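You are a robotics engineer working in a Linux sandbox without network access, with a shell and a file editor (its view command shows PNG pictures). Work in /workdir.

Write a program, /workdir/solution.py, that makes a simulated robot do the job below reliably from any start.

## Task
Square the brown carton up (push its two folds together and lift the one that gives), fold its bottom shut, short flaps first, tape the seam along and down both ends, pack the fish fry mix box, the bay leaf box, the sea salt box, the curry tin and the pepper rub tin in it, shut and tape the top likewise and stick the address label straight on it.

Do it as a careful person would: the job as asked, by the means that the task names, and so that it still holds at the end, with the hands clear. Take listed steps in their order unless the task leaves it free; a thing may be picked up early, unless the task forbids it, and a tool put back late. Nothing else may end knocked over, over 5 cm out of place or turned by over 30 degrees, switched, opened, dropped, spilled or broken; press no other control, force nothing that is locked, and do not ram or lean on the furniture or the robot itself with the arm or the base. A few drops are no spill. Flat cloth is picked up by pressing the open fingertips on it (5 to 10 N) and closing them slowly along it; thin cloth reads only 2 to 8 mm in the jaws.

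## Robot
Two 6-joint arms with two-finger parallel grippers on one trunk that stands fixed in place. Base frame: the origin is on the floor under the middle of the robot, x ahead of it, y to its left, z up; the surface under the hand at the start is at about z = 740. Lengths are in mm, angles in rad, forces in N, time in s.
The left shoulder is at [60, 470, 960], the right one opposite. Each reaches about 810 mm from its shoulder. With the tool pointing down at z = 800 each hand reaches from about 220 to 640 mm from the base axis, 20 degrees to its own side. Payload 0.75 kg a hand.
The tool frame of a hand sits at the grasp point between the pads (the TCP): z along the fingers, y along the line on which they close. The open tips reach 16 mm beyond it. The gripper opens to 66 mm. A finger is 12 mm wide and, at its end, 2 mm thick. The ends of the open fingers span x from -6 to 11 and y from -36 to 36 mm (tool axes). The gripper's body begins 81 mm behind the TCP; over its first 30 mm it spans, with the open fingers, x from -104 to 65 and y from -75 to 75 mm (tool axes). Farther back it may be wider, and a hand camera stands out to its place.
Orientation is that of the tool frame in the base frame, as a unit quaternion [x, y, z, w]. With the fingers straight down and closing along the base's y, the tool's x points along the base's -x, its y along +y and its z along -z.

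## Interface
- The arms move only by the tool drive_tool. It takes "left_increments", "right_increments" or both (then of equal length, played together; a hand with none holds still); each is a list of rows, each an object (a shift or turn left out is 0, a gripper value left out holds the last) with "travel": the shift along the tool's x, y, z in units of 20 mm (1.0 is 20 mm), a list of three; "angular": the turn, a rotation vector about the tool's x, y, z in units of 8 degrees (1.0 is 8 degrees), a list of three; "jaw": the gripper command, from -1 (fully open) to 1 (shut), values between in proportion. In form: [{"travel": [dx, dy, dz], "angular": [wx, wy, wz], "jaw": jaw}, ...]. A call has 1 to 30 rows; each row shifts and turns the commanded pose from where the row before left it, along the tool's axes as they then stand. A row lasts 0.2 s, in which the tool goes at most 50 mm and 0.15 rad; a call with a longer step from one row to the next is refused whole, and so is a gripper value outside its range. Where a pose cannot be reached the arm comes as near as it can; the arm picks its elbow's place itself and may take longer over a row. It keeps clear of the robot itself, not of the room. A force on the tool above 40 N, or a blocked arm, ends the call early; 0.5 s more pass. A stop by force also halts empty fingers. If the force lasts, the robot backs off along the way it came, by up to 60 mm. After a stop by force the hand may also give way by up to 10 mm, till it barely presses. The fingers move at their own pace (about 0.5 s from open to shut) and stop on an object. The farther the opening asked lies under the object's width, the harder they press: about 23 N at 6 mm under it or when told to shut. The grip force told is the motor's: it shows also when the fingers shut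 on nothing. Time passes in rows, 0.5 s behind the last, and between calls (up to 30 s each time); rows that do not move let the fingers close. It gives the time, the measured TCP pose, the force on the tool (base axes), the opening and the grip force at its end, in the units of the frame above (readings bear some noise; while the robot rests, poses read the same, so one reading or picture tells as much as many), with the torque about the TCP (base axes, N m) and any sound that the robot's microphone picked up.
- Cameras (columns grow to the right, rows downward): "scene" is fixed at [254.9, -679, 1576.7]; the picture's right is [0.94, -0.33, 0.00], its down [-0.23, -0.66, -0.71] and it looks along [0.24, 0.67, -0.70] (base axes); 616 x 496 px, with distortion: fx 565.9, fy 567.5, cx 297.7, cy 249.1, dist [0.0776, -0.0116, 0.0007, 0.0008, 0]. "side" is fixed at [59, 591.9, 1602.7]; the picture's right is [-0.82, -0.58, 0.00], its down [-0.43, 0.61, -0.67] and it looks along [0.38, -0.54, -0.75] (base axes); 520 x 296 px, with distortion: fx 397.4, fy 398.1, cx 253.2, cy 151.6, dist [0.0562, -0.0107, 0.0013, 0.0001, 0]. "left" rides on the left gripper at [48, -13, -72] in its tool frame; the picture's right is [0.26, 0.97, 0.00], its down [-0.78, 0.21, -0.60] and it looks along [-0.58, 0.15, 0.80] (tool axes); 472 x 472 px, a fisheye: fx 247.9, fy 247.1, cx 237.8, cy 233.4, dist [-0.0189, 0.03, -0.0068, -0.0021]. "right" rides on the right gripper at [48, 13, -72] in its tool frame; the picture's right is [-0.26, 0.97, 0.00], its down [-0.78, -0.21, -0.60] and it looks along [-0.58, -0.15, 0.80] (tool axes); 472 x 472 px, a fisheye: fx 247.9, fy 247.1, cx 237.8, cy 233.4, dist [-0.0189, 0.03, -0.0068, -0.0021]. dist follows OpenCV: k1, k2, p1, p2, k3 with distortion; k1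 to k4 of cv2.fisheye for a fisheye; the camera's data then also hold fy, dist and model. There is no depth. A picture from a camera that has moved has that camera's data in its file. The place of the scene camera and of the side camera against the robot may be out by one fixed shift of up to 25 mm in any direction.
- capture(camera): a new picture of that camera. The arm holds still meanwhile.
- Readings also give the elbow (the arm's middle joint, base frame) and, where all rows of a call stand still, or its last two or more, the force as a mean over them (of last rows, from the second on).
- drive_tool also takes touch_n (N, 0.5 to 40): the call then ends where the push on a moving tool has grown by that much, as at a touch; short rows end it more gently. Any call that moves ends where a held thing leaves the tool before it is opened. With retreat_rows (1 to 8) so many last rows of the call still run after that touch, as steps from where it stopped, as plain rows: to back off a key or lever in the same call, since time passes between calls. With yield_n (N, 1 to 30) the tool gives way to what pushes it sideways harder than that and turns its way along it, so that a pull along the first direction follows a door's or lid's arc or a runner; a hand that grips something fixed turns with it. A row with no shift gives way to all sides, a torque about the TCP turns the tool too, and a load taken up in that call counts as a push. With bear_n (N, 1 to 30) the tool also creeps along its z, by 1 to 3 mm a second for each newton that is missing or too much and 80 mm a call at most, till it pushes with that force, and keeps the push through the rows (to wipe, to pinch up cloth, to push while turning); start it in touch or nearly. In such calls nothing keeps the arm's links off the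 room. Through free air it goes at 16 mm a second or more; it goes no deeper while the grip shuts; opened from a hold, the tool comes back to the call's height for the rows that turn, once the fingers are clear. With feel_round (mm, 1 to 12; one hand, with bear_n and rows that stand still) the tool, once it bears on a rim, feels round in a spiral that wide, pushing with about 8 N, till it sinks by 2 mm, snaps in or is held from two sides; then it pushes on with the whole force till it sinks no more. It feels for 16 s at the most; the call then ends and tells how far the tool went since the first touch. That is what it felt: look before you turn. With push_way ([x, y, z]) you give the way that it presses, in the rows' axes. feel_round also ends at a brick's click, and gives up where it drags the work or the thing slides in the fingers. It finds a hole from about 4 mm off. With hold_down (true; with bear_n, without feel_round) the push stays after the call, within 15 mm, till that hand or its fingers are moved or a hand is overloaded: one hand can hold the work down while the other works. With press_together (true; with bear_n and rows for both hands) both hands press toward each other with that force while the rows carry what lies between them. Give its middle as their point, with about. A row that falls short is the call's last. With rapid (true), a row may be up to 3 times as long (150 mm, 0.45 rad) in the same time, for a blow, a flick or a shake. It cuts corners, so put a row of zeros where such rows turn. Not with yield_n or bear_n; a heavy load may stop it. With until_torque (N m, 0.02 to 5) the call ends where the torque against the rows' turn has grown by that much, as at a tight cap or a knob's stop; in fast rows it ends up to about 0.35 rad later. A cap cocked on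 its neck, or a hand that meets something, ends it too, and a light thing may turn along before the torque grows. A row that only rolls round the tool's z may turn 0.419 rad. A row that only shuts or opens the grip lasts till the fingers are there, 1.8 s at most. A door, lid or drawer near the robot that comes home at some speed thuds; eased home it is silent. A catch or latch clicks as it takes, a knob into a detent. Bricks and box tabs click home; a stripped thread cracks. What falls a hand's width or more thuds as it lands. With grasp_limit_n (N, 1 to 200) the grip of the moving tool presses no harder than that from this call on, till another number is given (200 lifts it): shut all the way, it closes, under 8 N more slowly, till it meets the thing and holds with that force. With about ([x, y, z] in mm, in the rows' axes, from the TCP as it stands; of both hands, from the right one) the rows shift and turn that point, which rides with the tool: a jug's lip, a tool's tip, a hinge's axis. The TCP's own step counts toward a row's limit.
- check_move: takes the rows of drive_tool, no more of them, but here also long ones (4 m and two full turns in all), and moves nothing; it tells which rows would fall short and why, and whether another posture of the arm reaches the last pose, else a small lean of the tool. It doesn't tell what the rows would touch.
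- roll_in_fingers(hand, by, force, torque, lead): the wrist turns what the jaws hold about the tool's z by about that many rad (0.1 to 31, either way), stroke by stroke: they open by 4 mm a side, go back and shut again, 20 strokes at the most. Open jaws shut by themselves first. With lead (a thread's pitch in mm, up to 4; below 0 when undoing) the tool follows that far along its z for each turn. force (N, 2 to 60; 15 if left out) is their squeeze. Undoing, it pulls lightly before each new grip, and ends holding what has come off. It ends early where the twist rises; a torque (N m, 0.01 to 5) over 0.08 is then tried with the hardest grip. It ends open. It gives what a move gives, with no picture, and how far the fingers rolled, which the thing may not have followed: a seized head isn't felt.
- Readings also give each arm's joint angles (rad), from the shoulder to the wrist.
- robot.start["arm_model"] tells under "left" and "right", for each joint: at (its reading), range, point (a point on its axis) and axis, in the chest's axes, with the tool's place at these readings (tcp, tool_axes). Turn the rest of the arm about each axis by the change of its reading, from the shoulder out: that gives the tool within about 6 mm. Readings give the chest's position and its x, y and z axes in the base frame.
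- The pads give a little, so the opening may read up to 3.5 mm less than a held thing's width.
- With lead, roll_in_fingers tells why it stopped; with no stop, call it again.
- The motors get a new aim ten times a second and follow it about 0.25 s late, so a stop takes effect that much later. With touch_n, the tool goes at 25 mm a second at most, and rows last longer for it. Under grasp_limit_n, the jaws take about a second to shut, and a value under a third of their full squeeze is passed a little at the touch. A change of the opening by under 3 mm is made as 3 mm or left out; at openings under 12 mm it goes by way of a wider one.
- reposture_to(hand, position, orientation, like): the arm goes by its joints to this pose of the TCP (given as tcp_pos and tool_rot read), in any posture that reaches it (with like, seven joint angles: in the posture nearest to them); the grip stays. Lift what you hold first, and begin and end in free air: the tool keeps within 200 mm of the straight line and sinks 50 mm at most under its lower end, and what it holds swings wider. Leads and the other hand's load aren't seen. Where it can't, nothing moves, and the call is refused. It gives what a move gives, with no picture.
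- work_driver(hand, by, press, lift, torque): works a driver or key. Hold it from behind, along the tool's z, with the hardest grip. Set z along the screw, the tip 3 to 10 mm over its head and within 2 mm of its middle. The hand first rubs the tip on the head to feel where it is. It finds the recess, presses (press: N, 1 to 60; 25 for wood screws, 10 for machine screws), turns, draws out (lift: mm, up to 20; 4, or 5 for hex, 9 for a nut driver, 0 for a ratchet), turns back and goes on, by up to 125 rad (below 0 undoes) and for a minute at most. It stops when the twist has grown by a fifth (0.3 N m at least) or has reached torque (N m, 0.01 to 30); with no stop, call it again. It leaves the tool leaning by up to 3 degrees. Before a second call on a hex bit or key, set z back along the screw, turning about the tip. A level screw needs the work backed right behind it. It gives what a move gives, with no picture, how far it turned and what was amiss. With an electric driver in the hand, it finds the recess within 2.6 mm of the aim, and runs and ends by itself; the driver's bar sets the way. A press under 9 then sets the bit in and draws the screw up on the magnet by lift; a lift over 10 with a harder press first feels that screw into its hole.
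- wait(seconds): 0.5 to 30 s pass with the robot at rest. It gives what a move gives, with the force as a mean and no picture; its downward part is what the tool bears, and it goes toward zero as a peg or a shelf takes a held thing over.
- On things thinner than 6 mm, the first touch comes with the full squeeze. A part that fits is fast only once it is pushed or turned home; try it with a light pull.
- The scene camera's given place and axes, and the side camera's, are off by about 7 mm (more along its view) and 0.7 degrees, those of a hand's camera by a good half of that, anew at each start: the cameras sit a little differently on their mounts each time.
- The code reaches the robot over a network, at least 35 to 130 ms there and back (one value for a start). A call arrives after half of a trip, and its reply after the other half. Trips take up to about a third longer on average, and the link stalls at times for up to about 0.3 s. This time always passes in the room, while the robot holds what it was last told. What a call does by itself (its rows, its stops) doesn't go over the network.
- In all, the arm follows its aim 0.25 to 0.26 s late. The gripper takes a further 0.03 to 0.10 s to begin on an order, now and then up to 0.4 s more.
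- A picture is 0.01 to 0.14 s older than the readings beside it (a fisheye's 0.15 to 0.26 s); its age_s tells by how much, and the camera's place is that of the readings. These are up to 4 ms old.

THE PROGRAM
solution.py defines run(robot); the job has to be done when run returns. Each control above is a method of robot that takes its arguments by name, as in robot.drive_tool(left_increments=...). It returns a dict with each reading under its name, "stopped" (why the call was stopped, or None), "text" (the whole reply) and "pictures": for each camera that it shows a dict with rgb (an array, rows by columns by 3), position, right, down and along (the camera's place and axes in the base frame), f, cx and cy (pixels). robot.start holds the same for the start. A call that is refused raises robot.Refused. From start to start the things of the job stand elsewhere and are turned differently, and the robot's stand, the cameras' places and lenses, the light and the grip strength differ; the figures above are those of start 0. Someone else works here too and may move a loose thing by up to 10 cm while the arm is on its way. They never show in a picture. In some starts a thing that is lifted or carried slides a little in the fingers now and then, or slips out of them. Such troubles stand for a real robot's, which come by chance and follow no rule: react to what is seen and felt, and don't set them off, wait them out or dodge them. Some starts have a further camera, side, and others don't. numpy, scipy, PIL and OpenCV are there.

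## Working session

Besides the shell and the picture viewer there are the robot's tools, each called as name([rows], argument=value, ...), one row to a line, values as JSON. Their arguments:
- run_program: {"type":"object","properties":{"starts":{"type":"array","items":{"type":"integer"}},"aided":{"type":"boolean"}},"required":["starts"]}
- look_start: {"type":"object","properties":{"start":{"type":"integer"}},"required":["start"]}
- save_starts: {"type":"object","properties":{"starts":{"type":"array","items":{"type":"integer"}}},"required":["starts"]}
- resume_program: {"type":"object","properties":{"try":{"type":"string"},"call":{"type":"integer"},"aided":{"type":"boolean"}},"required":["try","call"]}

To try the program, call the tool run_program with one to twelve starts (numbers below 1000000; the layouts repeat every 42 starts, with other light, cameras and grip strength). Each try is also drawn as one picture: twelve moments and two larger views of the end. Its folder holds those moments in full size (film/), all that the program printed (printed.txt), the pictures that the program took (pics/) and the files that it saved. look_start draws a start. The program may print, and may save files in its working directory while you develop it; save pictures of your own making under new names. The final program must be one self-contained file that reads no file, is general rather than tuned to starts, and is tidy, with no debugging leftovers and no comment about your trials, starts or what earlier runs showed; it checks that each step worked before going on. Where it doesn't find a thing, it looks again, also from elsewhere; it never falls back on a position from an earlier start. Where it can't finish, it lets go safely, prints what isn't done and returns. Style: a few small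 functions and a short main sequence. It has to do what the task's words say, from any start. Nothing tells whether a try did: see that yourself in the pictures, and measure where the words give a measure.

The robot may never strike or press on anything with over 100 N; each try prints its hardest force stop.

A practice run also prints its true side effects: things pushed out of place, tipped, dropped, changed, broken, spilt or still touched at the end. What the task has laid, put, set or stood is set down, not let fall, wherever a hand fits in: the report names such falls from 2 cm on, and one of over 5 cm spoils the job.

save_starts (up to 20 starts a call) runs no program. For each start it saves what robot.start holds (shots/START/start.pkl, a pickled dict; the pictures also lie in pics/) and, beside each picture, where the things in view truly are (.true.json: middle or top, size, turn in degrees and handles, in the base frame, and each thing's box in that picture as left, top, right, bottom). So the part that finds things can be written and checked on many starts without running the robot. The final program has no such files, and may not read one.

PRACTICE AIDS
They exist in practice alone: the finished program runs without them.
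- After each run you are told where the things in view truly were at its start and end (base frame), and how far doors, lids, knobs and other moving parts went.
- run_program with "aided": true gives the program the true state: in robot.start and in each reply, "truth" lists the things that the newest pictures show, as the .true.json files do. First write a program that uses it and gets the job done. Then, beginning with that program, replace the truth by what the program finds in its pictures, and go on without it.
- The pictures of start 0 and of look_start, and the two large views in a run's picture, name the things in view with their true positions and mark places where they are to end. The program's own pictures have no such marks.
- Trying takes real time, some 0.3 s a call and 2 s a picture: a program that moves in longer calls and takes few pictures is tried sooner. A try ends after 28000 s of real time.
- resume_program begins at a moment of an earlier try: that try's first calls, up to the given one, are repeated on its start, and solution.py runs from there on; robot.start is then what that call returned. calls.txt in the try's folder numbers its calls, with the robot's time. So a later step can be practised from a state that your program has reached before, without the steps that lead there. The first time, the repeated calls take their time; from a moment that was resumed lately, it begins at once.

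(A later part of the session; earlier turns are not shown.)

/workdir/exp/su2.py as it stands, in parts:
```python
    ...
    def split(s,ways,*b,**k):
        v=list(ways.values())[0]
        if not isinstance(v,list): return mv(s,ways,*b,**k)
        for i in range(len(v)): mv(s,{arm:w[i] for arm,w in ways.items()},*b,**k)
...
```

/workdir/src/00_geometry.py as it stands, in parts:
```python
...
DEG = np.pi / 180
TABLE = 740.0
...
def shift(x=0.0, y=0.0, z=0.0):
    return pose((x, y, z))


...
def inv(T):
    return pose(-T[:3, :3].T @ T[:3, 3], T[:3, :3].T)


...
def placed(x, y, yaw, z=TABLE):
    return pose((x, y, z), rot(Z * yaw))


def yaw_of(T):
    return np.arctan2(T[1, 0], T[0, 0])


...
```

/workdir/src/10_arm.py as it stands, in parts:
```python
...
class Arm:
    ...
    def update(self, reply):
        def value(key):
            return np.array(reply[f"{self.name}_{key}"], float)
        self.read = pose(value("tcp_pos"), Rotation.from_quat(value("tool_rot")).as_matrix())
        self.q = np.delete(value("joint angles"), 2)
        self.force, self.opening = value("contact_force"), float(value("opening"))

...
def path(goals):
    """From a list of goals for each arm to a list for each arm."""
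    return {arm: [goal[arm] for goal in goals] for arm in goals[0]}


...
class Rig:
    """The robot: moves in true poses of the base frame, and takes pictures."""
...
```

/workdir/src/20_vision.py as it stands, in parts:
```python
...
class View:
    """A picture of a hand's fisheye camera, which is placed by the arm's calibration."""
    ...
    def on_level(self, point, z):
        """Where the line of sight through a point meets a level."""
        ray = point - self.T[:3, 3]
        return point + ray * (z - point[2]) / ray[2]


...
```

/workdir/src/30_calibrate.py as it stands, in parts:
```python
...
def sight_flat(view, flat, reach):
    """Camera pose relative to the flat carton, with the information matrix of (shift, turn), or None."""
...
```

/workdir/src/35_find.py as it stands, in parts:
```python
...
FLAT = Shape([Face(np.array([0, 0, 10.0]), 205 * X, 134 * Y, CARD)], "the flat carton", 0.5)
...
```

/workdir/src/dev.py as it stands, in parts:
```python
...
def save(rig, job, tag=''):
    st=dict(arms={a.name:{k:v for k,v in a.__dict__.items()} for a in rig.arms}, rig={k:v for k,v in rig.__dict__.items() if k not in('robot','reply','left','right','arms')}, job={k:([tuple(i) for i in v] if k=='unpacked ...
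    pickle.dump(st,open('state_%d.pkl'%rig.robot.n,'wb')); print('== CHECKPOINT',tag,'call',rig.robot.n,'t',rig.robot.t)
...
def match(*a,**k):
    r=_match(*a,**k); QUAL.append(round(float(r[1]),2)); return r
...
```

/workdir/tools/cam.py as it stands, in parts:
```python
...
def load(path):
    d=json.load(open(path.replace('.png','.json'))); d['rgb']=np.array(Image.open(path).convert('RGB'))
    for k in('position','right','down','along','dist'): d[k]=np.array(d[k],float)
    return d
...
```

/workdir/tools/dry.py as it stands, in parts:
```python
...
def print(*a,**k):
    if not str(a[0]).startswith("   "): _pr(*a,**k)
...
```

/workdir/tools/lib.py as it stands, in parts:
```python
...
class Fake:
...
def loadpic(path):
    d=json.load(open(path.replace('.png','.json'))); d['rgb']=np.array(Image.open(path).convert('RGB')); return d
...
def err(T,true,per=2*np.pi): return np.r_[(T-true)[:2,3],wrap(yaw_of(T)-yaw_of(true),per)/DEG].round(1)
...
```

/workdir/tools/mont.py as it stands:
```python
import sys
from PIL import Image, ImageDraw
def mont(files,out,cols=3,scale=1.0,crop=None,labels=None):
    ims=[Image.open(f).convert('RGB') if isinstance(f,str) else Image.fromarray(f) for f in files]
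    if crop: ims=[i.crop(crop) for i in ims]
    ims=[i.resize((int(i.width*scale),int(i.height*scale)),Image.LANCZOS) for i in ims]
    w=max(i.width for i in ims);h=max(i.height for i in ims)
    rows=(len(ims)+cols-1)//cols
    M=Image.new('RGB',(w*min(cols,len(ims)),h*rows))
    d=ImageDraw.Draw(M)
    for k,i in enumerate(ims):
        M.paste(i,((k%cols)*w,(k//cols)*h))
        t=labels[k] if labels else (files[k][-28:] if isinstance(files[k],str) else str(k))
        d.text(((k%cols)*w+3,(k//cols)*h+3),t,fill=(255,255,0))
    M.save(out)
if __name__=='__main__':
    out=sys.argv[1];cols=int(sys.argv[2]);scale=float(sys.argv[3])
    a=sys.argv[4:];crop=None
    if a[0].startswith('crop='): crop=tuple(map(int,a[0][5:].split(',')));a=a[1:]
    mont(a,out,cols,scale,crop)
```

```bash
cd /workdir && cat exp/wall4.py && grep -h "wall" runs/117_start299/out.txt | head -80; ls runs/111_start255/ | head -30
```

```text
BOX=[None]; SEEN=[0]; LINE=[]
_go=Taping.go
def go(s,*p,**k):
    _go(s,*p,**k); rig=s.rig; q=p[-1]
    if abs(q[0])>=END-1 and abs(q[0])<=END+13 and q[1]<60 and len(p)==1:
        Ht=true_hold(rig,s.hold); G=inv(true_box(rig,BOX[0]))@s.arm.pose@inv(Ht); r=apply(G,ROLLER); new=rig.sounds[SEEN[0]:][-2:]
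        LINE.append('%d%s>%.0f%s'%(q[1],'F%d'%np.abs(q[3]).max() if len(q)>3 else 'b',r[2],''.join(w[0] for w in new).replace('r','*').upper()))
    elif LINE and not (len(p)==2 and q[1]<60):
        print('wall',rig.robot.n,' '.join(LINE),'| twist',(rotvec(inv(true_hold(rig,s.hold))@WORK_GRIP)/DEG).round().astype(int)); LINE.clear()
    SEEN[0]=len(rig.sounds)
Taping.go=go
_ts=tape_seam
def tape_seam(rig,box,taping):
    BOX[0]=box; SEEN[0]=0; _ts(rig,box,taping)
def experiment(rig,job):
    steps(rig,job,0,99)
wall 201 24F3>20* 19F4>16 14F4>12* 24b>25 42F3>41* 42b>45 | twist [ 0  3 -1]
wall 248 50F3>43* 32F5>26* 27F5>25 22F5>21 17F5>19 12F5>16* 22b>18 | twist [0 3 2]
wall 556 24F3>20* 19F4>17 14F4>16 9F4>16 4F4>14 -1F4>8 -6F4>4 -11F4>-4S* -1b>2 42F3>46S* 42b>47 | twist [ 1  1 -1]
wall 603 50F3>43* 32F5>24* 27F5>22 22F5>22 17F5>20 12F5>14* 22b>15 | twist [-1  3  1]
wall 673 24F3>22* 19F4>21 14F4>17 9F4>16 4F4>13 -1F4>9* 9b>11 42F3>44* 42b>47 | twist [ 1  2 -1]
wall 718 50F3>38* 32F5>20* 27F5>20 22F5>17 17F5>15* 27b>19 | twist [-1  2  2]
calls.txt
film
film.png
pics
printed.txt
solution.py
```

```bash
cd /workdir && for d in runs/117_start*; do echo $d; grep -h "^wall" $d/out.txt; done | cut -c1-170
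```

```text
runs/117_start255
wall 288 24F3>20 24F5>19* 19F6>17 14F6>12* 24b>24 42F3>46 42F5>45* 42b>47 | twist [1 0 0]
wall 335 50F3>47* 32F5>28* 27F5>23 22F5>22 17F5>18* 27b>26 | twist [-1 -2  2]
wall 633 24F3>21* 19F4>18 14F4>16 9F4>14 4F4>13 -1F4>7* 9b>12 42F3>47* 42b>47 | twist [ 1  4 -1]
wall 680 50F3>41* 32F5>25* 27F5>24 22F5>24 17F5>21 12F5>15* 22b>17 | twist [-1  3  1]
runs/117_start264
wall 199 24F3>20* 19F4>18 14F4>15 9F4>13* 19b>21 42F3>46* 42b>49 | twist [ 1  1 -2]
wall 245 50F3>41* 32F5>25* 27F5>23 22F5>21 17F5>16* 27b>22 | twist [-1  2  1]
wall 554 24F3>23* 19F4>22 14F4>22 9F4>20 4F4>14 -1F4>10* 9b>14 42F3>49* 42b>48 | twist [ 0  3 -2]
wall 601 50F3>43* 32F5>26* 27F5>24 22F5>23 17F5>20 12F5>16* 22b>17 | twist [-1  5  1]
runs/117_start296
wall 194 24F3>20* 19F4>16 14F4>15 9F4>11* 19b>23 42F3>39* 42b>47 | twist [ 0  4 -1]
wall 242 50F3>50* 32F5>28* 27F5>27 22F5>23 17F5>21 12F5>19 7F5>13* 17b>13 | twist [0 5 2]
wall 538 24F3>21* 19F4>19 14F4>18 9F4>16 4F4>13 -1F4>8* 9b>13 42F3>47 42F5>44* 42b>45 | twist [1 2 0]
wall 586 50F3>44* 32F5>28* 27F5>26 22F5>26 17F5>22 12F5>19 7F5>13* 17b>12 | twist [0 4 2]
runs/117_start299
wall 201 24F3>20* 19F4>16 14F4>12* 24b>25 42F3>41* 42b>45 | twist [ 0  3 -1]
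wall 248 50F3>43* 32F5>26* 27F5>25 22F5>21 17F5>19 12F5>16* 22b>18 | twist [0 3 2]
wall 556 24F3>20* 19F4>17 14F4>16 9F4>16 4F4>14 -1F4>8 -6F4>4 -11F4>-4S* -1b>2 42F3>46S* 42b>47 | twist [ 1  1 -1]
wall 603 50F3>43* 32F5>24* 27F5>22 22F5>22 17F5>20 12F5>14* 22b>15 | twist [-1  3  1]
wall 673 24F3>22* 19F4>21 14F4>17 9F4>16 4F4>13 -1F4>9* 9b>11 42F3>44* 42b>47 | twist [ 1  2 -1]
wall 718 50F3>38* 32F5>20* 27F5>20 22F5>17 17F5>15* 27b>19 | twist [-1  2  2]
runs/117_start301
wall 193 24F3>20 24F5>17* 19F6>13* 29b>30 42F3>45* 42b>46 | twist [2 2 0]
wall 238 50F3>44* 32F5>23* 27F5>21 22F5>16* 32b>26 | twist [-2  1  2]
wall 564 24F3>19* 19F4>17 14F4>16 9F4>15 4F4>12 -1F4>8* 9b>11 42F3>43* 42b>47 | twist [2 1 0]
wall 611 50F3>41* 32F5>24* 27F5>21 22F5>18 17F5>17 12F5>15* 22b>14 | twist [-2  3  3]
runs/117_start312
wall 197 24F3>21 24F5>18 24F7>16* 19F8>12* 29b>29 42F3>47 42F5>43 42F7>40* 42b>48 | twist [ 0 -5 -2]
wall 244 50F3>48 50F5>41* 32F7>22* 27F7>19 22F7>15* 32b>23 | twist [-3 -7  4]
wall 552 24F3>21 24F5>16 24F7>13* 19F8>14** 29b>28 42F3>39 42F5>36 42F7>35* 42b>47 | twist [ 0 -4 -1]
wall 601 50F3>38 50F5>34* 32F7>16* 27F7>16 22F7>13 17F7>11 12F7>6 7F7>-0S* 17b>-2 | twist [-4 -6  5]
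wall 672 24F3>19 24F5>17 24F7>15* 19F8>15 14F8>14 9F8>10* 19b>19 42F3>46 42F5>42 42F7>39* 42b>46 | twist [-1 -3 -1]
wall 722 50F3>39* 32F5>17* 27F5>14 22F5>10 17F5>10 12F5>8 7F5>5 2F5>-0 -3F5>-5S* 7b>-5 | twist [-1 -7  2]
wall 787 24F3>18 24F5>17 24F7>15* 19F8>13* 29b>26* 42F3>43 42F5>40 42F7>38* 42b>47 | twist [ 0 -4 -2]
wall 834 50F3>48 50F5>49* 32F7>23* 27F7>21 22F7>19 17F7>12* 27b>21 | twist [-4 -5  5]
runs/117_start318
wall 205 24F3>20* 19F4>20 14F4>16 9F4>12* 19b>20 42F3>37* 42b>44 | twist [ 1  2 -2]
wall 252 50F3>45* 32F5>27* 27F5>26 22F5>22 17F5>20 12F5>16* 22b>19 | twist [0 2 1]
wall 561 24F3>20* 19F4>20 14F4>18 9F4>17 4F4>14 -1F4>9* 9b>14 42F3>46* 42b>49 | twist [ 1  3 -2]
wall 617 50F3>39 50F5>39 50F7>38 50F9>39 50F3>45* 32F5>31* 27F5>29 22F5>28 17F5>25 12F5>18 7F5>15* 17b>15 | twist [-1  6  4]
runs/117_start322
wall 192 24F3>19 24F5>16* 19F6>13* 29b>30 42F3>46* 42b>48 | twist [1 1 0]
wall 238 50F3>42* 32F5>24* 27F5>20 22F5>20 17F5>15* 27b>22 | twist [-1  0  2]
wall 573 24F3>23* 19F4>21 14F4>21 9F4>18 4F4>14 -1F4>9* 9b>14 42F3>38* 42b>47 | twist [1 4 0]
wall 622 50F3>41* 32F5>25* 27F5>25 22F5>22 17F5>19 12F5>16* 22b>17 | twist [-1  3  2]
runs/117_start326
wall 194 24F3>28* 19F4>25 14F4>20 9F4>15 4F4>12* 14b>19 42F3>43* 42b>49 | twist [ 1  2 -1]
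wall 241 50F3>41* 32F5>23* 27F5>22 22F5>19 17F5>16* 27b>19 | twist [-1  3  1]
wall 566 24F3>21* 19F4>17 14F4>15 9F4>13 4F4>12 -1F4>9* 9b>14 42F3>49* 42b>49 | twist [ 1  2 -1]
wall 615 50F3>42* 32F5>30* 27F5>30 22F5>28 17F5>23 12F5>17 7F5>14* 17b>14 | twist [0 3 1]
runs/117_start334
wall 201 24F3>27 24F5>24* 19F6>25 14F6>22 9F6>15 4F6>13* 14b>17 42F3>50* 42b>48 | twist [ 0 -5 -3]
wall 254 50F3>49* 32F5>34* 27F5>32 22F5>28 17F5>24 12F5>22 7F5>18* 17b>22 | twist [ 0 -4  2]
wall 544 24F3>21* 19F4>15 14F4>14 9F4>14 4F4>12* 14b>17 42F3>40* 42b>47 | twist [ 0  4 -1]
wall 592 50F3>42* 32F5>28* 27F5>28 22F5>26 17F5>23 12F5>18 7F5>13* 17b>14 | twist [-1  5  1]
```

```bash
cd /workdir && cat runs/111_start255/printed.txt | head -30; ls runs/111_start255/pics | head -50; cat src/20_vision.py | head -75; sed -n 1,139p src/35_find.py
```

```text
Trouble in looking round: the views of the flat carton do not agree
Trouble in looking round: the views of the flat carton do not agree
Trouble in folding the long bottom flaps: the flaps are not down
The carton is packed, taped and labelled.
000_left.json
000_left.png
000_right.json
000_right.png
000_scene.json
000_scene.png
000_side.json
000_side.png
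003_left.json
003_left.png
004_right.json
004_right.png
008_left.json
008_left.png
009_right.json
009_right.png
013_left.json
013_left.png
014_right.json
014_right.png
017_left.json
017_left.png
018_right.json
018_right.png
023_left.json
023_left.png
024_right.json
024_right.png
029_left.json
029_left.png
030_right.json
030_right.png
034_left.json
034_left.png
035_right.json
035_right.png
039_right.json
039_right.png
043_left.json
043_left.png
044_right.json
044_right.png
047_left.json
047_left.png
048_right.json
048_right.png
058_left.json
058_left.png
059_right.json
059_right.png

# ---------------------------------------------------------------- pictures

class View:
    """A picture of a hand's fisheye camera, which is placed by the arm's calibration."""

    def __init__(self, picture, arm):
        self.rgb, self.read, self.q = np.asarray(picture["rgb"]), arm.read, arm.q
        axes = np.column_stack([picture[key] for key in ("right", "down", "along")])
        self.given = self.T = pose(picture["position"], Rotation.from_matrix(axes).as_matrix())
        self.focal = np.float32([picture["f"], picture["fy"]])
        self.centre, self.dist = np.float32([picture["cx"], picture["cy"]]), np.float32(picture["dist"][:4])
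        clear = self.inside(np.moveaxis(np.indices(self.rgb.shape[1::-1]), 0, -1)).T & ~self.fingers(arm.opening)
        self.tones, self.colours = np.dstack([np.log(self.smooth() + 0.04), clear]), {}
        self.recalibrate(arm)

    def smooth(self):
        return cv2.GaussianBlur(self.rgb.astype(np.float32) / 255, (0, 0), 0.7)

    def fingers(self, opening):
        """The pixels that the hand's own fingers hide."""
        finger = np.vstack([np.linspace((x, y, 18), (4 * x - 12, 8 * y + 2, -58), 12) for x in (-4, 12) for y in (-1, 4)])
        hidden = np.zeros(self.rgb.shape[:2], np.uint8)
        for side in 1, -1:
            points = (np.maximum(finger, (-99, -1, -99)) + (0, opening / 2, 0)) * (1, side, 1)
            cv2.fillConvexPoly(hidden, cv2.convexHull(self.project(apply(self.read, points)).astype(np.int32)), 1)
        return cv2.dilate(hidden, np.ones((9, 9))) > 0

    def likeness(self, colour):
        """How much each pixel is of a colour."""
        if colour not in self.colours:
            hue, saturation, value = cv2.split(cv2.cvtColor(self.smooth(), cv2.COLOR_RGB2HSV))
            hue = (hue + 60) % 360 - 60
            margins = (np.minimum(hue - colour[0], colour[1] - hue) / 7, (value - colour[4]) / 0.15,
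                       np.minimum(saturation - colour[2], colour[3] - saturation) / 0.14)
            self.colours[colour] = np.clip(np.min(margins, axis=0) + 0.5, 0, 1)
        return self.colours[colour]

    def recalibrate(self, arm):
        self.tool = arm.corrected(self.read, self.q)
        self.T = self.tool @ inv(self.read) @ self.given @ pose(arm.terms[-6:-3], rot(arm.terms[-3:]))

    def moved(self, T):
        view = copy(self)
        view.T = T
        return view

    def pixels(self, x, y, z):
        """Columns and rows of points in the camera's frame."""
        r = np.sqrt(x * x + y * y) + 1e-6
        t = np.arctan2(r, z)
        k, t2 = self.dist, np.minimum(t, 1.2) ** 2
        scale = np.minimum(t, 1.5) * (1 + t2 * (k[0] + t2 * (k[1] + t2 * (k[2] + t2 * k[3])))) / r
        return x * scale * self.focal[0] + self.centre[0], y * scale * self.focal[1] + self.centre[1]

    def project(self, points):
        return np.stack(self.pixels(*np.moveaxis(apply(inv(self.T), points), -1, 0)), -1)

    def inside(self, pixels):
        ok = ((pixels >= 3) & (pixels < np.array(self.rgb.shape[1::-1]) - 3)).all(-1)
        return ok & (np.linalg.norm(pixels - self.centre, axis=-1) < 252)

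    def on_level(self, point, z):
        """Where the line of sight through a point meets a level."""
        ray = point - self.T[:3, 3]
        return point + ray * (z - point[2]) / ray[2]


def sample(image, pixels):
    """Values of an image at pixels given in an array of two or three dimensions."""
    grid = np.asarray(pixels, np.float32).reshape(len(pixels), -1, 2)
    return cv2.remap(image, grid, None, cv2.INTER_LINEAR).reshape(pixels.shape[:-1] + image.shape[2:])


# ---------------------------------------------------------------- finding things

BOTTOM_UP, TOP_UP, TRAY = TABLE + 135.5, TABLE + 52.5, TABLE + 12
OPEN, CREASED, FOLDED, SHUT = (0, 0, 0, 0), (38, 38, 0, 0), (87, 87, 48, 48), (90, 90, 90, 90)
FLAT = Shape([Face(np.array([0, 0, 10.0]), 205 * X, 134 * Y, CARD)], "the flat carton", 0.5)
GUN = Shape(drum((33, 10, 30), 54, 48, ORANGE) + block((-90, -16.5, 29), (127, 22, 22), RED)
            + [Face(np.array([33, 10, 55.5]), 36.5 * X, 36.5 * Y, RED, True)], "the tape gun", 0.62)


def on_flap(hinge, out, angle, radius):
    """Point on a flap's outer face, and its normal, when it is folded in by `angle`."""
    normal = out * np.cos(angle) + Z * np.sin(angle)
    return hinge + radius * (Z * np.cos(angle) - out * np.sin(angle)) + 2 * normal, normal


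def box_shape(box, angles, part=None):
    """Four walls down to the table and their flaps (left, right, near, far), folded in by `angles`."""
    walls, flaps, foot = [], [], TABLE - box[2, 3]
    for out, angle in zip((X, -X, Y, -Y), angles):
        along, (half, width, hinge) = np.cross(Z, out), (124, 89, 46.5) if out[0] else (89, 124, 50.5)
        middle, normal = on_flap((half - 2) * out + hinge * Z, out, angle * DEG, 42.5)
        walls.append(Face(half * out + (hinge + foot) / 2 * Z, width * along, (hinge - foot) / 2 * Z, CARD))
        flaps.append(Face(middle, (width - 3) * along, 42.5 * np.cross(normal, along), CARD))
    return Shape(walls + flaps, "the box", 0.3, part)


def views_from(rig, goals):
    """Pictures by the open hands from those of the goals that they can reach."""
    goals = {arm: T for arm, T in goals.items() if arm.slack(T) > 0.1}
    if goals:
        rig.swing(goals, {arm: 66 for arm in goals})
        rig.rest()
    return {arm: rig.look(arm) for arm in goals}


def looks(rig, target, arms):
    """Pictures of a place by the given hands, each time from elsewhere."""
    def vantage(arm, back, aside, up):
        poses = [gaze(target + (-back - k, (aside - k) * arm.side, up), target, np.pi, 0.17) for k in (0, 50, 100, 150)]
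        return max(poses, key=lambda T: arm.slack(T) > 0.1)

    for offsets in (100, 250, 290), (170, 220, 330), (60, 150, 400):
        views = views_from(rig, {arm: vantage(arm, *offsets) for arm in arms})
        if views:
            yield list(views.values())


def lying(views, shape, guess, leeway=1.0):
    """The place of a thing on its level, also if it has been moved from the guess, or None."""
    fits = [match(views, shape, guess, (far, far, 0, 0, 0, askew * shape.turned))
            for far, askew in ((12, 6), (20, 55), (55, 18))]
    place, quality = max(fits, key=lambda fit: fit[1] - 0.08 * gap(fit[0], guess)[1])
    return place if quality > leeway * shape.least and gap(place, guess)[0] < 160 else None


def find(rig, shape, guess, arms):
    """Look till a thing is seen where it was expected, or has been seen from two places."""
    earlier = []
    for views in looks(rig, guess[:3, 3], arms):
        place = lying(earlier + views, shape, guess)
        if place is not None and (earlier or near(place, guess, 6, 2.5)):
            return place
        earlier, guess = ([], guess) if place is None else (views, place)
    raise Failed(f"{shape.name} is not found")


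def find_box(rig, guess, flaps, arms=None):
    return find(rig, box_shape(guess, flaps), guess, arms or rig.arms)


def check_flaps(rig, guess, flaps, raised, arms):
    """Find the box, each of whose long flaps must fit clearly better at its angle than at `raised`."""
    def fit(k, angle):
        places = np.array([box @ shift(*offset) for offset in RANDOM.normal(0, 3, (60, 3))])
        return fit_of(views, box_shape(box, (*flaps[:k], angle, *flaps[k + 1:]), [4 + k]), places, 2).max()

    for views in looks(rig, guess[:3, 3], arms):
        box = lying(views, box_shape(guess, flaps), guess)
        if box is not None:
            ratio = max(fit(k, raised) / fit(k, flaps[k]) for k in (2, 3))
            print("   flaps", flaps, round(ratio, 2))
            if ratio < 0.85:
                return box
    raise Failed("the flaps are not down")


def find_flat(rig, guess):
    """Each camera is fitted on its own, so this works before the calibration too."""
    for views in looks(rig, guess[:3, 3], rig.arms):
        places = []
        for view in views:
            sight = sight_flat(view, match([view], FLAT, guess, (70, 70, 0, 0, 0, 18))[0], 26)
            if sight:
                T = view.T @ inv(sight[0])
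                places.append([*view.on_level(T[:3, 3], TABLE)[:2], yaw_of(T)])
        if places:
            return placed(*np.mean(places, axis=0))
    raise Failed("the flat carton is not found")


def check_still(rig, shape, place, arms):
    """Look from where the hands are whether a thing has been moved while they were on their way."""
    views = [rig.look(arm) for arm in arms]
    here, quality = match(views, shape, place, (4, 4, 0, 0, 0, 2))
    seen, better = match(views, shape, place, (50, 50, 0, 0, 0, 12))
    print("   still", shape.name, round(quality, 2), round(better, 2), round(gap(seen, place)[0]))
    if better > max(1.3 * quality, shape.least) and not near(seen, place, 24, 11):
        raise Failed(f"{shape.name} has been moved")


def reach_box(rig, box, flaps, goals, openings):
    """Take the hands through goals that end close to the box."""
    rig.swing(goals[0], openings)
    rig.move(path(goals))
    check_still(rig, box_shape(box, flaps), box, goals[0])


def close_in(rig, arm, shape, guess, far, close, opening=66, within=25):
    """Look at a thing from `far` and again from `close` (tool poses in its frame), as it may have been moved."""
    def seen_near(guess, distance, degrees):
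        place = lying([rig.look(arm)], shape, guess, 0.8)
        if place is None or not near(place, guess, distance, degrees):
            raise Failed(f"{shape.name} is not where it was seen")
        return place

    rig.swing({arm: guess @ far}, {arm: 66})
    rig.rest()
    place = seen_near(guess, within, 25)
    rig.move({arm: place @ close}, openings={arm: opening})
    rig.settle({arm: place @ close}, 2)
    return seen_near(place, 14, 9)


def held(rig, arm, shape, hold, spread):
    """The tool's pose in the frame of the thing that it holds, which may have slid from `hold`."""
    place, quality = match([rig.look(arm)], shape, arm.pose @ inv(hold), spread, hold[:3, 3])
    return inv(place) @ arm.pose if quality > 0.55 * shape.least else hold
```

```bash
cd /workdir && cat tools/lib.py | head -60; sed -n 1,60p runs/111_start255/calls.txt | cut -c1-110 | head -64; cat runs/111_start255/pics/009_right.json | head -c 900
```

```text
import os; os.environ["OMP_NUM_THREADS"]=os.environ["OPENBLAS_NUM_THREADS"]="1"
import glob,json,pickle,sys
from PIL import Image
sys.path.insert(0,'/workdir/tools')
from mont import mont
for _f in sorted(glob.glob('/workdir/src/[0-9]*.py')): exec(compile(open(_f).read(),_f,'exec'))
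np.set_printoptions(precision=2,suppress=True,linewidth=200)
class Fake:
    def __init__(s,n=0): s.start=pickle.load(open(f'/workdir/shots/{n}/start.pkl','rb'))
def loadpic(path):
    d=json.load(open(path.replace('.png','.json'))); d['rgb']=np.array(Image.open(path).convert('RGB')); return d
def asview(d):
    T=d.get('given',d['T'])
    class A: read=d['read']; q=d['q']; opening=d['opening']; terms=np.zeros(6); corrected=staticmethod(lambda r,q:r)
    v=View(dict(rgb=d['rgb'],position=T[:3,3],right=T[:3,0],down=T[:3,1],along=T[:3,2],f=d['focal'][0],fy=d['focal'][1],cx=d['centre'][0],cy=d['centre'][1],dist=d['dist']),A)
    v.tool=d['tool']; v.T=d['T']; return v
def records(d):
    if os.path.exists(d+'/shots.pkl'): yield from pickle.load(open(d+'/shots.pkl','rb'))
    elif os.path.exists(d+'/shots.pkls'):
        with open(d+'/shots.pkls','rb') as f:
            while True:
                try: yield pickle.load(f)
                except (EOFError,pickle.UnpicklingError): return
def shots(pat,tag,ok=lambda s:True):
    for d in sorted(glob.glob('/workdir/runs/'+pat)):
        for s in records(d):
            if s['tag']==tag and ok(s): s=dict(s); s['run']=d.split('/')[-1].replace('_start','/')+':%d'%s['n']; s['views']=[asview(v) for v in s['views']]; yield s
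def overlay(v,shape,place,zoom=2,crop=True,mask=True,col=(0,255,255)):
    im=v.rgb.copy()
    if mask: im[v.tones[...,3]<.5]=(im[v.tones[...,3]<.5]*0.6+(60,0,60)).astype(np.uint8)
    im=cv2.resize(im,None,fx=zoom,fy=zoom,interpolation=cv2.INTER_CUBIC); P=np.vstack([shape.probes(v,place,0)[0].mean(0) for _ in range(2)]); px=(v.project(apply(place,P))+.5)*zoom-.5
    for p in px: cv2.circle(im,(int(round(p[0])),int(round(p[1]))),1,col,-1)
    if crop and len(px):
        c=(px.min(0)+px.max(0))/2; h=int(max(np.ptp(px,axis=0).max()/2*1.15,30)); im=cv2.resize(cv2.getRectSubPix(im,(2*h,2*h),tuple(map(float,c))),(360,360),interpolation=cv2.INTER_AREA if h>180 else cv2.INTER_NEAREST)
    return im
def err(T,true,per=2*np.pi): return np.r_[(T-true)[:2,3],wrap(yaw_of(T)-yaw_of(true),per)/DEG].round(1)
def rect(v,o,ex,ey,w,h,res=1.0,gain=1.0,step=None):
    U,V=np.meshgrid((np.arange(int(w/res))-w/res/2)*res,(np.arange(int(h/res))-h/res/2)*res)
    m=v.project(np.array(o,float)+U[...,None]*np.array(ex,float)+V[...,None]*np.array(ey,float)).astype(np.float32)
    im=cv2.remap(v.rgb,m[...,0],m[...,1],cv2.INTER_CUBIC); im=(255*(im/255.)**(1/gain)).astype(np.uint8)
    if step:
        H,W=im.shape[:2]; o=im.copy()
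        for k in range(-60,61):
            x=int(W/2+k*step/res);y=int(H/2+k*step/res); c=(0,255,255) if k%5==0 else (255,255,255)
            cv2.line(o,(x,0),(x,H),c,1);cv2.line(o,(0,y),(W,y),c,1)
        im=cv2.addWeighted(im,.7,o,.3,0)
    return im
def newest(): 
    return sorted(glob.glob('/workdir/runs/*'))[-1]
1 3.0 s drive_tool
2 4.1 s wait
3 4.1 s capture
4 4.2 s capture
5 9.7 s drive_tool
6 10.7 s wait
7 10.7 s capture
8 10.8 s capture
9 13.9 s drive_tool
10 14.9 s wait
11 15.0 s capture
12 15.0 s capture
13 16.9 s drive_tool
14 17.9 s wait
15 18.0 s capture
16 18.0 s capture
17 25.0 s drive_tool
18 28.2 s drive_tool
19 29.2 s wait
20 29.3 s capture
21 29.3 s capture
22 36.4 s drive_tool
23 37.6 s drive_tool
24 38.7 s wait
25 38.7 s capture
26 38.8 s capture
27 41.6 s drive_tool
28 42.6 s wait
29 42.6 s capture
30 42.7 s capture
31 45.9 s drive_tool
32 47.0 s wait
33 47.0 s capture
34 51.2 s drive_tool
35 52.3 s wait
36 52.3 s capture
37 52.4 s capture
38 55.3 s drive_tool
39 56.4 s wait
40 56.4 s capture
41 56.5 s capture
42 58.2 s drive_tool
43 60.1 s drive_tool
44 61.3 s drive_tool
45 63.5 s drive_tool
46 68.9 s drive_tool
47 70.0 s wait
48 70.0 s capture
49 70.1 s capture
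50 75.9 s drive_tool
51 77.0 s wait
52 77.0 s capture
53 77.1 s capture
54 80.0 s drive_tool
55 81.1 s wait
56 81.1 s capture
57 81.2 s capture
58 82.9 s drive_tool
59 84.0 s wait
60 84.0 s capture
{"position": [386.8, -251.7, 1130.2], "right": [0.9556, 0.2261, -0.1892], "down": [0.1812, -0.9566, -0.2283], "along": [-0.2326, 0.184, -0.9551], "f": 247.9, "cx": 237.8, "cy": 233.4, "fy": 247.1, "dist": [-0.0189, 0.03, -0.0068, -0.0021], "model": "fisheye", "age_s": 0.223}
```

```bash
cd /workdir && cat src/dev.py | head -160
```

```text
def wrap(angle, period=2 * np.pi):
    return (angle + period / 2) % period - period / 2


# ---- DEV HARNESS
import pickle, base64, time, traceback
np.set_printoptions(precision=1, suppress=True, linewidth=200)
class Tap:
    def __init__(s, robot, n0=0, offset=np.zeros(3)):
        s.offset=offset; s.r=robot; s.n=n0; s.start=robot.start; s.Refused=robot.Refused; s.truth={}; s.t=robot.start.get('time_s'); s.keep(robot.start); s.log=[]
    def keep(s, rep):
        s.now={t['name']:{k:(np.round(np.add(v,s.offset),1).tolist() if k in('centre','pivot','handles','top') and len(v) else v) for k,v in t.items()} for t in rep.get('truth',[])}
        s.truth.update(s.now); s.t=rep.get('time_s',s.t)
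    def __getattr__(s, name):
        def f(**kw):
            rep=getattr(s.r,name)(**kw); s.n+=1; s.keep(rep)
            s.log.append((s.n,name,{k:v for k,v in rep.items() if k not in('pictures','text')}))
            if rep.get('stopped') and 'as was asked' not in rep['stopped']: print('  [%d] STOPPED'%s.n, rep['stopped'][:75])
            extra=[l for l in rep.get('text','').split('\n') if l and not l.startswith(('time_s','left_','right_','chest','taken','left joints','right joints','stopped','stops so far')+(() if globals().get('HEAR') else ('heard: rip',)))]
            if extra: print('  [%d]'%s.n, ' | '.join(extra)[:260])
            return rep
        return f
def save(rig, job, tag=''):
    st=dict(arms={a.name:{k:v for k,v in a.__dict__.items()} for a in rig.arms}, rig={k:v for k,v in rig.__dict__.items() if k not in('robot','reply','left','right','arms')}, job={k:([tuple(i) for i in v] if k=='unpacked' else {tuple(i):T for i,T in v.items()} if k=='places' else v) for k,v in job.__dict__.items()}, truth=rig.robot.truth, offset=rig.robot.offset)
    pickle.dump(st,open('state_%d.pkl'%rig.robot.n,'wb')); print('== CHECKPOINT',tag,'call',rig.robot.n,'t',rig.robot.t)
def Bag(): return SimpleNamespace(gun_places=[], unpacked=list(ITEMS), places={})
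_play=Rig.play; SLACK={}
def _p(s,aims,*a,**k):
    import sys
    f=sys._getframe(1)
    while f.f_code.co_name in('move','swing','settle','grip','lift','go'): f=f.f_back
    for arm,way in aims.items():
        key=f.f_code.co_name+arm.name[0].upper(); v=(round(float(min(arm.slack(T) for T in way)),2),s.robot.n); SLACK[key]=min(v,SLACK.get(key,v))
    return _play(s,aims,*a,**k)
Rig.play=_p
def boot(robot):
    if STATE is None: return Rig(Tap(robot)), (Job() if 'Job' in globals() else Bag())
    st=pickle.loads(base64.b64decode(STATE)); tap=Tap(robot,CALL0,st['offset']); tap.truth={**st['truth'],**tap.truth}
    rig=object.__new__(Rig); rig.robot=tap; rig.reply=robot.start; rig.sounds=[]
    for n in('left','right'):
        a=object.__new__(Arm); a.shut=False; a.__dict__.update(st['arms'][n]); setattr(rig,n,a)
    rig.arms=(rig.left,rig.right); rig.__dict__.update(st['rig']); job=Job() if 'Job' in globals() else Bag(); job.__dict__.update(st['job'])
    N={i.name:i for i in ITEMS}; job.unpacked=[N[i[0]] for i in job.unpacked]; job.places={N[i[0]]:T for i,T in job.places.items()}
    return rig, job
def true_place(rig,name):
    t=rig.robot.truth[name]; return placed(*t['centre'][:2],t['yaw']*DEG)
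def tell(rig,tag=''):
    T=rig.robot.now; c=T.get('brown carton',{})
    ab=lambda n:''.join(w[0] for w in n.split()[2:]).upper()
    print('[%d] %s'%(rig.robot.n,tag),'C',c.get('centre'),c.get('yaw'),c.get('tilt'),' '.join('%s=%d'%(ab(n),t['now']) for n,t in sorted(T.items()) if 'now' in t and n.startswith('brown') and abs(t['now'])>=1),
          '| L',rig.left.pose[:3,3].round().astype(int),rig.left.force.round().astype(int),round(rig.left.opening),'R',rig.right.pose[:3,3].round().astype(int),rig.right.force.round().astype(int),round(rig.right.opening))
def snap(rig,*cams):
    return [rig.robot.capture(camera=c) for c in (cams or ('scene',))]
def run(robot):
    import contextlib
    with open('out.txt','w',1) as f, contextlib.redirect_stdout(f):
        rig,job=boot(robot); RIG.append(rig)
        try: experiment(rig,job)
        except Exception: flaps(rig,'FAILED'); print('\n'.join(l for l in traceback.format_exc().split('\n')[3:] if not l.startswith('    ')).replace('File "','').replace('solution.py",','')[-600:])
        save(rig,job,'end'); import resource; print('   rss',resource.getrusage(0).ru_maxrss//1000,'cpu',round(time.process_time())); print('min slack',{k:v for k,v in SLACK.items() if v[0]<0.15})
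    pickle.dump(rig.robot.log,open('log.pkl','wb'))
def flaps(rig,t=''):
    T=rig.robot.now; c=T.get('brown carton',{})
    ab=lambda n:''.join(w[0] for w in n.split()[2:]).upper()
    print(rig.robot.n,t,'C',c.get('centre'),c.get('yaw'),c.get('tilt'),' '.join('%s=%.0f'%(ab(n),v['now']) for n,v in sorted(T.items()) if 'now' in v and n.startswith('brown') and abs(v['now'])>=1 and ab(n) not in('BW','RW')))
def track(rig,box,fn,goals,t='',**kw):
    w=path(goals); print('    slack',[round(float(min(a.slack(T) for T in w[a])),2) for a in w],end=' ')
    rig.move(w,**kw); flaps(rig,t)
def true_box(rig,guess):
    T=rig.robot.now; up='bottom' if guess[2,3]>830 else 'top'; P={}; A=[]; c=[]
    for w in('front','back','left','right'):
        t=T.get('brown carton %s %s flap'%(w,up))
        if t:
            p=np.array(t['pivot'],float); P[w]=p; long=w in('front','back'); a=unit(np.array(t['axis'])*(1,1,0)); n=np.cross(Z,a); n*=np.sign(n@(p-guess[:3,3]))
            c.append(p-n*(87 if long else 122))
            a=a if long else n
            A+=[a*np.sign(a@guess[:3,0])]*(100 if long else 1)
    if not A: return guess
    m=np.mean(c,0)
    for u,v in(('left','right'),('front','back')):
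        if u in P and v in P: m=(P[u]+P[v])/2
    a=np.mean(A,0); return placed(m[0],m[1],np.arctan2(a[1],a[0]),guess[2,3])
def true_hold(rig,H):
    """tool pose in the gun frame, from truth"""
    g=rig.robot.now.get('red tape gun'); R=rig.right
    if not g: return H
    Ge=R.pose@inv(H); c=apply(inv(Ge),g['centre']); h=apply(inv(Ge),g['handles'][0])
    a,b=unit([94.2,16.6,0]),unit(c-h); Q=rot(unit(np.cross(a,b)+1e-9)*np.arccos(np.clip(a@b,-1,1)))
    return inv(pose(c-Q@(29*Z),Q))@H
def keep(rig,tag,views,**more):
    with open('shots.pkls','ab') as f: pickle.dump(dict(tag=tag,n=rig.robot.n,views=[{k:x for k,x in v.__dict__.items() if k not in('tones','colours')} for v in views],truth=dict(rig.robot.now),**more),f)
_look0=Rig.look
def _l(s,arm):
    v=_look0(s,arm); v.opening=arm.opening; return v
Rig.look=_l
_sight=sight_item
def sight_item(views,item,around):
    QUAL.clear(); T=_sight(views,item,around); rig=RIG[0]; t=rig.robot.truth.get(item.name); keep(rig,'sight',views,item=tuple(item),others={tuple(k):v for k,v in around.items()},found=T,true=t)
    if t and (T is None or np.linalg.norm(T[:2,3]-t['centre'][:2])>15): print('! sight',rig.robot.n,item.name,T is not None and fmt(T),t['centre'],QUAL)
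    return T
def fmt(T): return '(%.0f %.0f %.0f)'%(T[0,3],T[1,3],yaw_of(T)/DEG)
_cal=calibrate
def calibrate(rig,flat):
    F=_cal(rig,flat); t=rig.robot.truth.get('brown carton')
    if t: rig.robot.offset=np.r_[apply(F,(-85,0,0))[:2]-t['centre'][:2],0]; print('offset',rig.robot.offset,'yaw',round(yaw_of(F)/DEG-t['yaw'],1),'first guess off',(flat-F)[:2,3])
    return F
def true_item(rig,i):
    t=rig.robot.truth[i.name]; return placed(*t['centre'][:2],t['yaw']*DEG,t['centre'][2]-i.size[2]/2)
def packed(rig,box):
    print('   packed',[(i.name[:4],apply(inv(box),t['centre']).round().astype(int).tolist(),round(wrap(t['yaw']*DEG-yaw_of(box),np.pi)/DEG),t['tilt']) for i in ITEMS for t in[rig.robot.now.get(i.name)] if t and abs(apply(inv(box),t['centre'])[:2]).max()<125])
RIG=[]; QUAL=[]
_match=match
def match(*a,**k):
    r=_match(*a,**k); QUAL.append(round(float(r[1]),2)); return r
_lying=lying
def lying(views,shape,guess,*a):
    rig=RIG[0]; QUAL.clear(); T=_lying(views,shape,guess,*a); name=shape.name[4:]; t=rig.robot.now.get({'tape gun':'red tape gun'}.get(name,name)); B=None
    if name=='box' and rig.robot.now: B=true_box(rig,guess)
    elif t: B=placed(*t['centre'][:2],t['yaw']*DEG)
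    keep(rig,name,views,guess=guess,found=T,true=B)
    text='%s %s->%s q%s'%(name,fmt(guess),T is not None and fmt(T),QUAL)+(' err %s'%np.r_[(T-B)[:2,3],wrap(yaw_of(T)-yaw_of(B),np.pi)/DEG*(name[-3:]!='tin')].round().astype(int) if T is not None and B is not None else '')
    if name=='box':
        flaps(rig,text)
        if T is not None and guess[2,3]<830 and abs(yaw_of(T)/DEG-106)<12: packed(rig,T)
    else: print(rig.robot.n,text)
    return T
_held=held
def held(rig,arm,shape,hold,spread):
    _look=Rig.look; got=[]
    def look(s,c): got.append(_look(s,c)); return got[-1]
    Rig.look=look; QUAL.clear(); H=_held(rig,arm,shape,hold,spread); Rig.look=_look; keep(rig,'held '+shape.name[4:],got,guess=hold,found=H,tool=arm.pose)
    d=hold@inv(H); p=ROLLER if shape is GUN else 20*Z
    if shape is not GUN or np.abs(apply(d,p)-p).max()>6: print(rig.robot.n,'held',shape.name[4:],'moved',(apply(d,p)-p).round().astype(int),(rotvec(d)/DEG).round().astype(int),QUAL)
    return H
def steps(rig,job,first,last):
    for k,(name,step) in list(enumerate(STEPS))[first:last+1]:
        if not attempt(rig,job,name,step): raise Failed(name)
        save(rig,job,'%d %s'%(k,name))
_back=Rig.back_off
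def _b(s):
    import sys
    tb=traceback.extract_tb(sys.exc_info()[2]); flaps(s,'! in '+'>'.join(f.name for f in tb[1:] if f.name not in('_p','play','move'))); snap(s); _back(s)
Rig.back_off=_b
_still=check_still
def check_still(rig,shape,place,arms):
    _look=Rig.look; got=[]
    def look(s,c): got.append(_look(s,c)); return got[-1]
    Rig.look=look
    try: _still(rig,shape,place,arms)
    finally: Rig.look=_look; keep(rig,'still '+shape.name[4:],got,guess=place)
def trace_taping():
    _go=Taping.go
    def go(s,*p,**k):
        n=s.rig.sounds.count('rip'); _go(s,*p,**k); rig=s.rig; Ht=true_hold(rig,s.hold); G=inv(s.lane)@s.arm.pose@inv(Ht); q=p[-1]; c=rig.robot.now.get('brown carton',{})
        print(rig.robot.n,np.round(q[:3]).astype(int),'F%d'%(np.abs(q[3]).max() if len(q)>3 else 0),'true',apply(G,ROLLER).round().astype(int),'rot',(rotvec(s.hold@inv(Ht))/DEG).round().astype(int)[1:],'sl %.1f'%s.arm.slack(s.goal(*q)),'RIP' if s.rig.sounds.count('rip')>n else '')
    Taping.go=go
```

```bash
cd /workdir && mkdir -p v && cat > /tmp/cal.py <<'E'
import sys; sys.path.insert(0,'/workdir/tools')
from lib import *
d='/workdir/runs/111_start255/pics/'
fs=sorted(glob.glob(d+'*.png')); fs=[f for f in fs if 1<=int(f.split('/')[-1][:3])<=48]
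ims=[cv2.resize(np.array(Image.open(f).convert('RGB')),(236,236),interpolation=cv2.INTER_AREA) for f in fs]
for im,f in zip(ims,fs): cv2.putText(im,f.split('/')[-1][:-4],(4,14),0,0.45,(255,255,0),1)
while len(ims)%7: ims.append(0*ims[0])
Image.fromarray(np.vstack([np.hstack(ims[k:k+7]) for k in range(0,len(ims),7)])).save('/workdir/v/cal.png')
E
python3 /tmp/cal.py; grep -n "sights\|offset\|Trouble" runs/117_start255/out.txt | head
```

```text
1:   sights [1, 1] [1.4 1.7]
2:Trouble in looking round: the views of the flat carton do not agree
4:   sights [1, 0] [3.]
5:Trouble in looking round: the views of the flat carton do not agree
7:   sights [5, 9] [0.6 0.6 0.8]
8:offset [-0.1 -4.   0. ] yaw -1.0 first guess off [ 3.3 27.6]
```

View /workdir/v/cal.png

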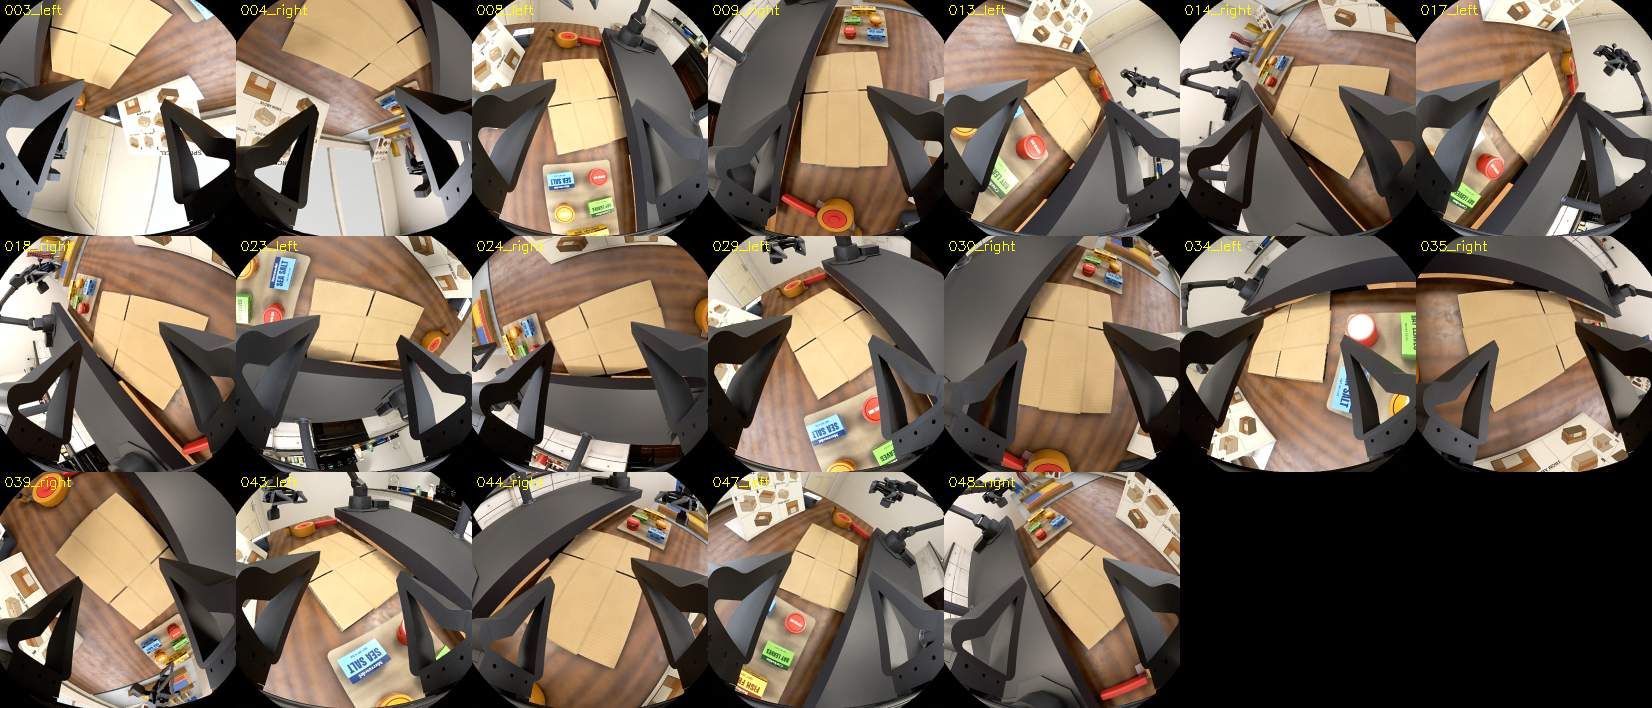

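```bash
cd /workdir && ls runs/117_start255 | head; ls runs/117_start255/pics | wc -l; cat > tools/calrep.py <<'E'
import sys; sys.path.insert(0,'/workdir/tools')
from lib import *
def calviews(d,last=200):
    log=pickle.load(open(d+'/log.pkl','rb')); rig=Rig(Fake(0)); out=[]
    for n,name,rep in log[:last]:
        if name!='capture': continue
        fs=glob.glob(d+'/pics/%03d_*.png'%n)
        if not fs or 'scene' in fs[0]: continue
        arm=rig.left if 'left' in fs[0] else rig.right
        if arm.name+'_tcp_pos' in rep: arm.update(rep)
        else:
            for m,nm,r in log[:n][::-1]:
                if arm.name+'_tcp_pos' in r: arm.update(r); break
        out.append((n,arm,View(loadpic(fs[0]),arm)))
    return rig,out,log
if __name__=='__main__':
    d='/workdir/runs/'+sys.argv[1]; rig,V,log=calviews(d,int(sys.argv[2]))
    t=[t for n,_,r in log[:6] for t in r.get('truth',[]) if t['name']=='brown carton'][0]
    F=placed(*t['centre'][:2],t['yaw']*DEG)@shift(85,0,0); print('true',F[:2,3],t['yaw'])
    for n,arm,v in V:
        G,q=match([v],FLAT,placed(400,-100,-90*DEG) if n<5 else F,(70,70,0,0,0,18))
        o=[]
        for g in F,G:
            s=sight_flat(v,g,26)
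            if s: T=v.T@inv(s[0]); o.append(np.r_[v.on_level(T[:3,3],TABLE)[:2]-F[:2,3],(yaw_of(T)-yaw_of(F))/DEG,T[2,3]-F[2,3]].round(1))
            else: o.append(None)
        print(n,arm.name,'match',err(G,F),round(q,2),'from true',o[0],'from match',o[1])
E
python3 tools/calrep.py 117_start255 100
```

```text
calls.txt
film
film.png
log.pkl
out.txt
pics
printed.txt
shots.pkls
solution.py
state_139.pkl
406
true [ 318.12 -131.82] -77.0Traceback (most recent call last):
  File "/workdir/tools/calrep.py", line 27, in <module>
    print(n,arm.name,'match',err(G,F),round(q,2),'from true',o[0],'from match',o[1])
                             ~~~^^^^^
  File "/workdir/tools/lib.py", line 36, in err
    def err(T,true,per=2*np.pi): return np.r_[(T-true)[:2,3],wrap(yaw_of(T)-yaw_of(true),per)/DEG].round(1)
                                                             ^^^^
NameError: name 'wrap' is not defined
```

```bash
cd /workdir && echo "def wrap(angle, period=2*np.pi): return (angle + period / 2) % period - period / 2" >> tools/lib.py && python3 tools/calrep.py 117_start255 100
```

```text
true [ 318.12 -131.82] -77.0
3 left match [-8.7 45.2 -1.4] 0.74 from true [ -4.7  31.6  -2.4 -11.8] from match [ -4.7  31.5  -2.4 -11.9]
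4 right match [20.7 10.9 -0.3] 0.68 from true [ 7.6 14.4 -0.2 10.9] from match [ 7.5 14.5 -0.2 11. ]
8 left match [-10.3   4.6  -4.3] 0.81 from true [  5.7  29.4  -3.6 -47.9] from match [  5.6  29.4  -3.6 -47.9]
29 left match [-14.    3.1  -4.8] 0.59 from true [-8.3 -3.9 -2.2  5.9] from match [-8.3 -3.9 -2.3  6. ]
30 right match [26.7  6.1 -1.5] 0.62 from true [16.1  9.5 -1.6 10.2] from match [16.1  9.5 -1.6 10.2]
58 left match [-10.2  46.6  -1.4] 0.77 from true [ -5.1  31.8  -2.4 -12.4] from match [ -5.1  31.8  -2.4 -12.4]
72 left match [-0.3  5.2 -2.6] 0.93 from true [-4.   1.3 -2.2  2.2] from match [-2.8  3.  -2.4 -0.5]
79 right match [1.8 8.4 1.3] 0.77 from true [-4.   9.6  1.1  7.6] from match None
```

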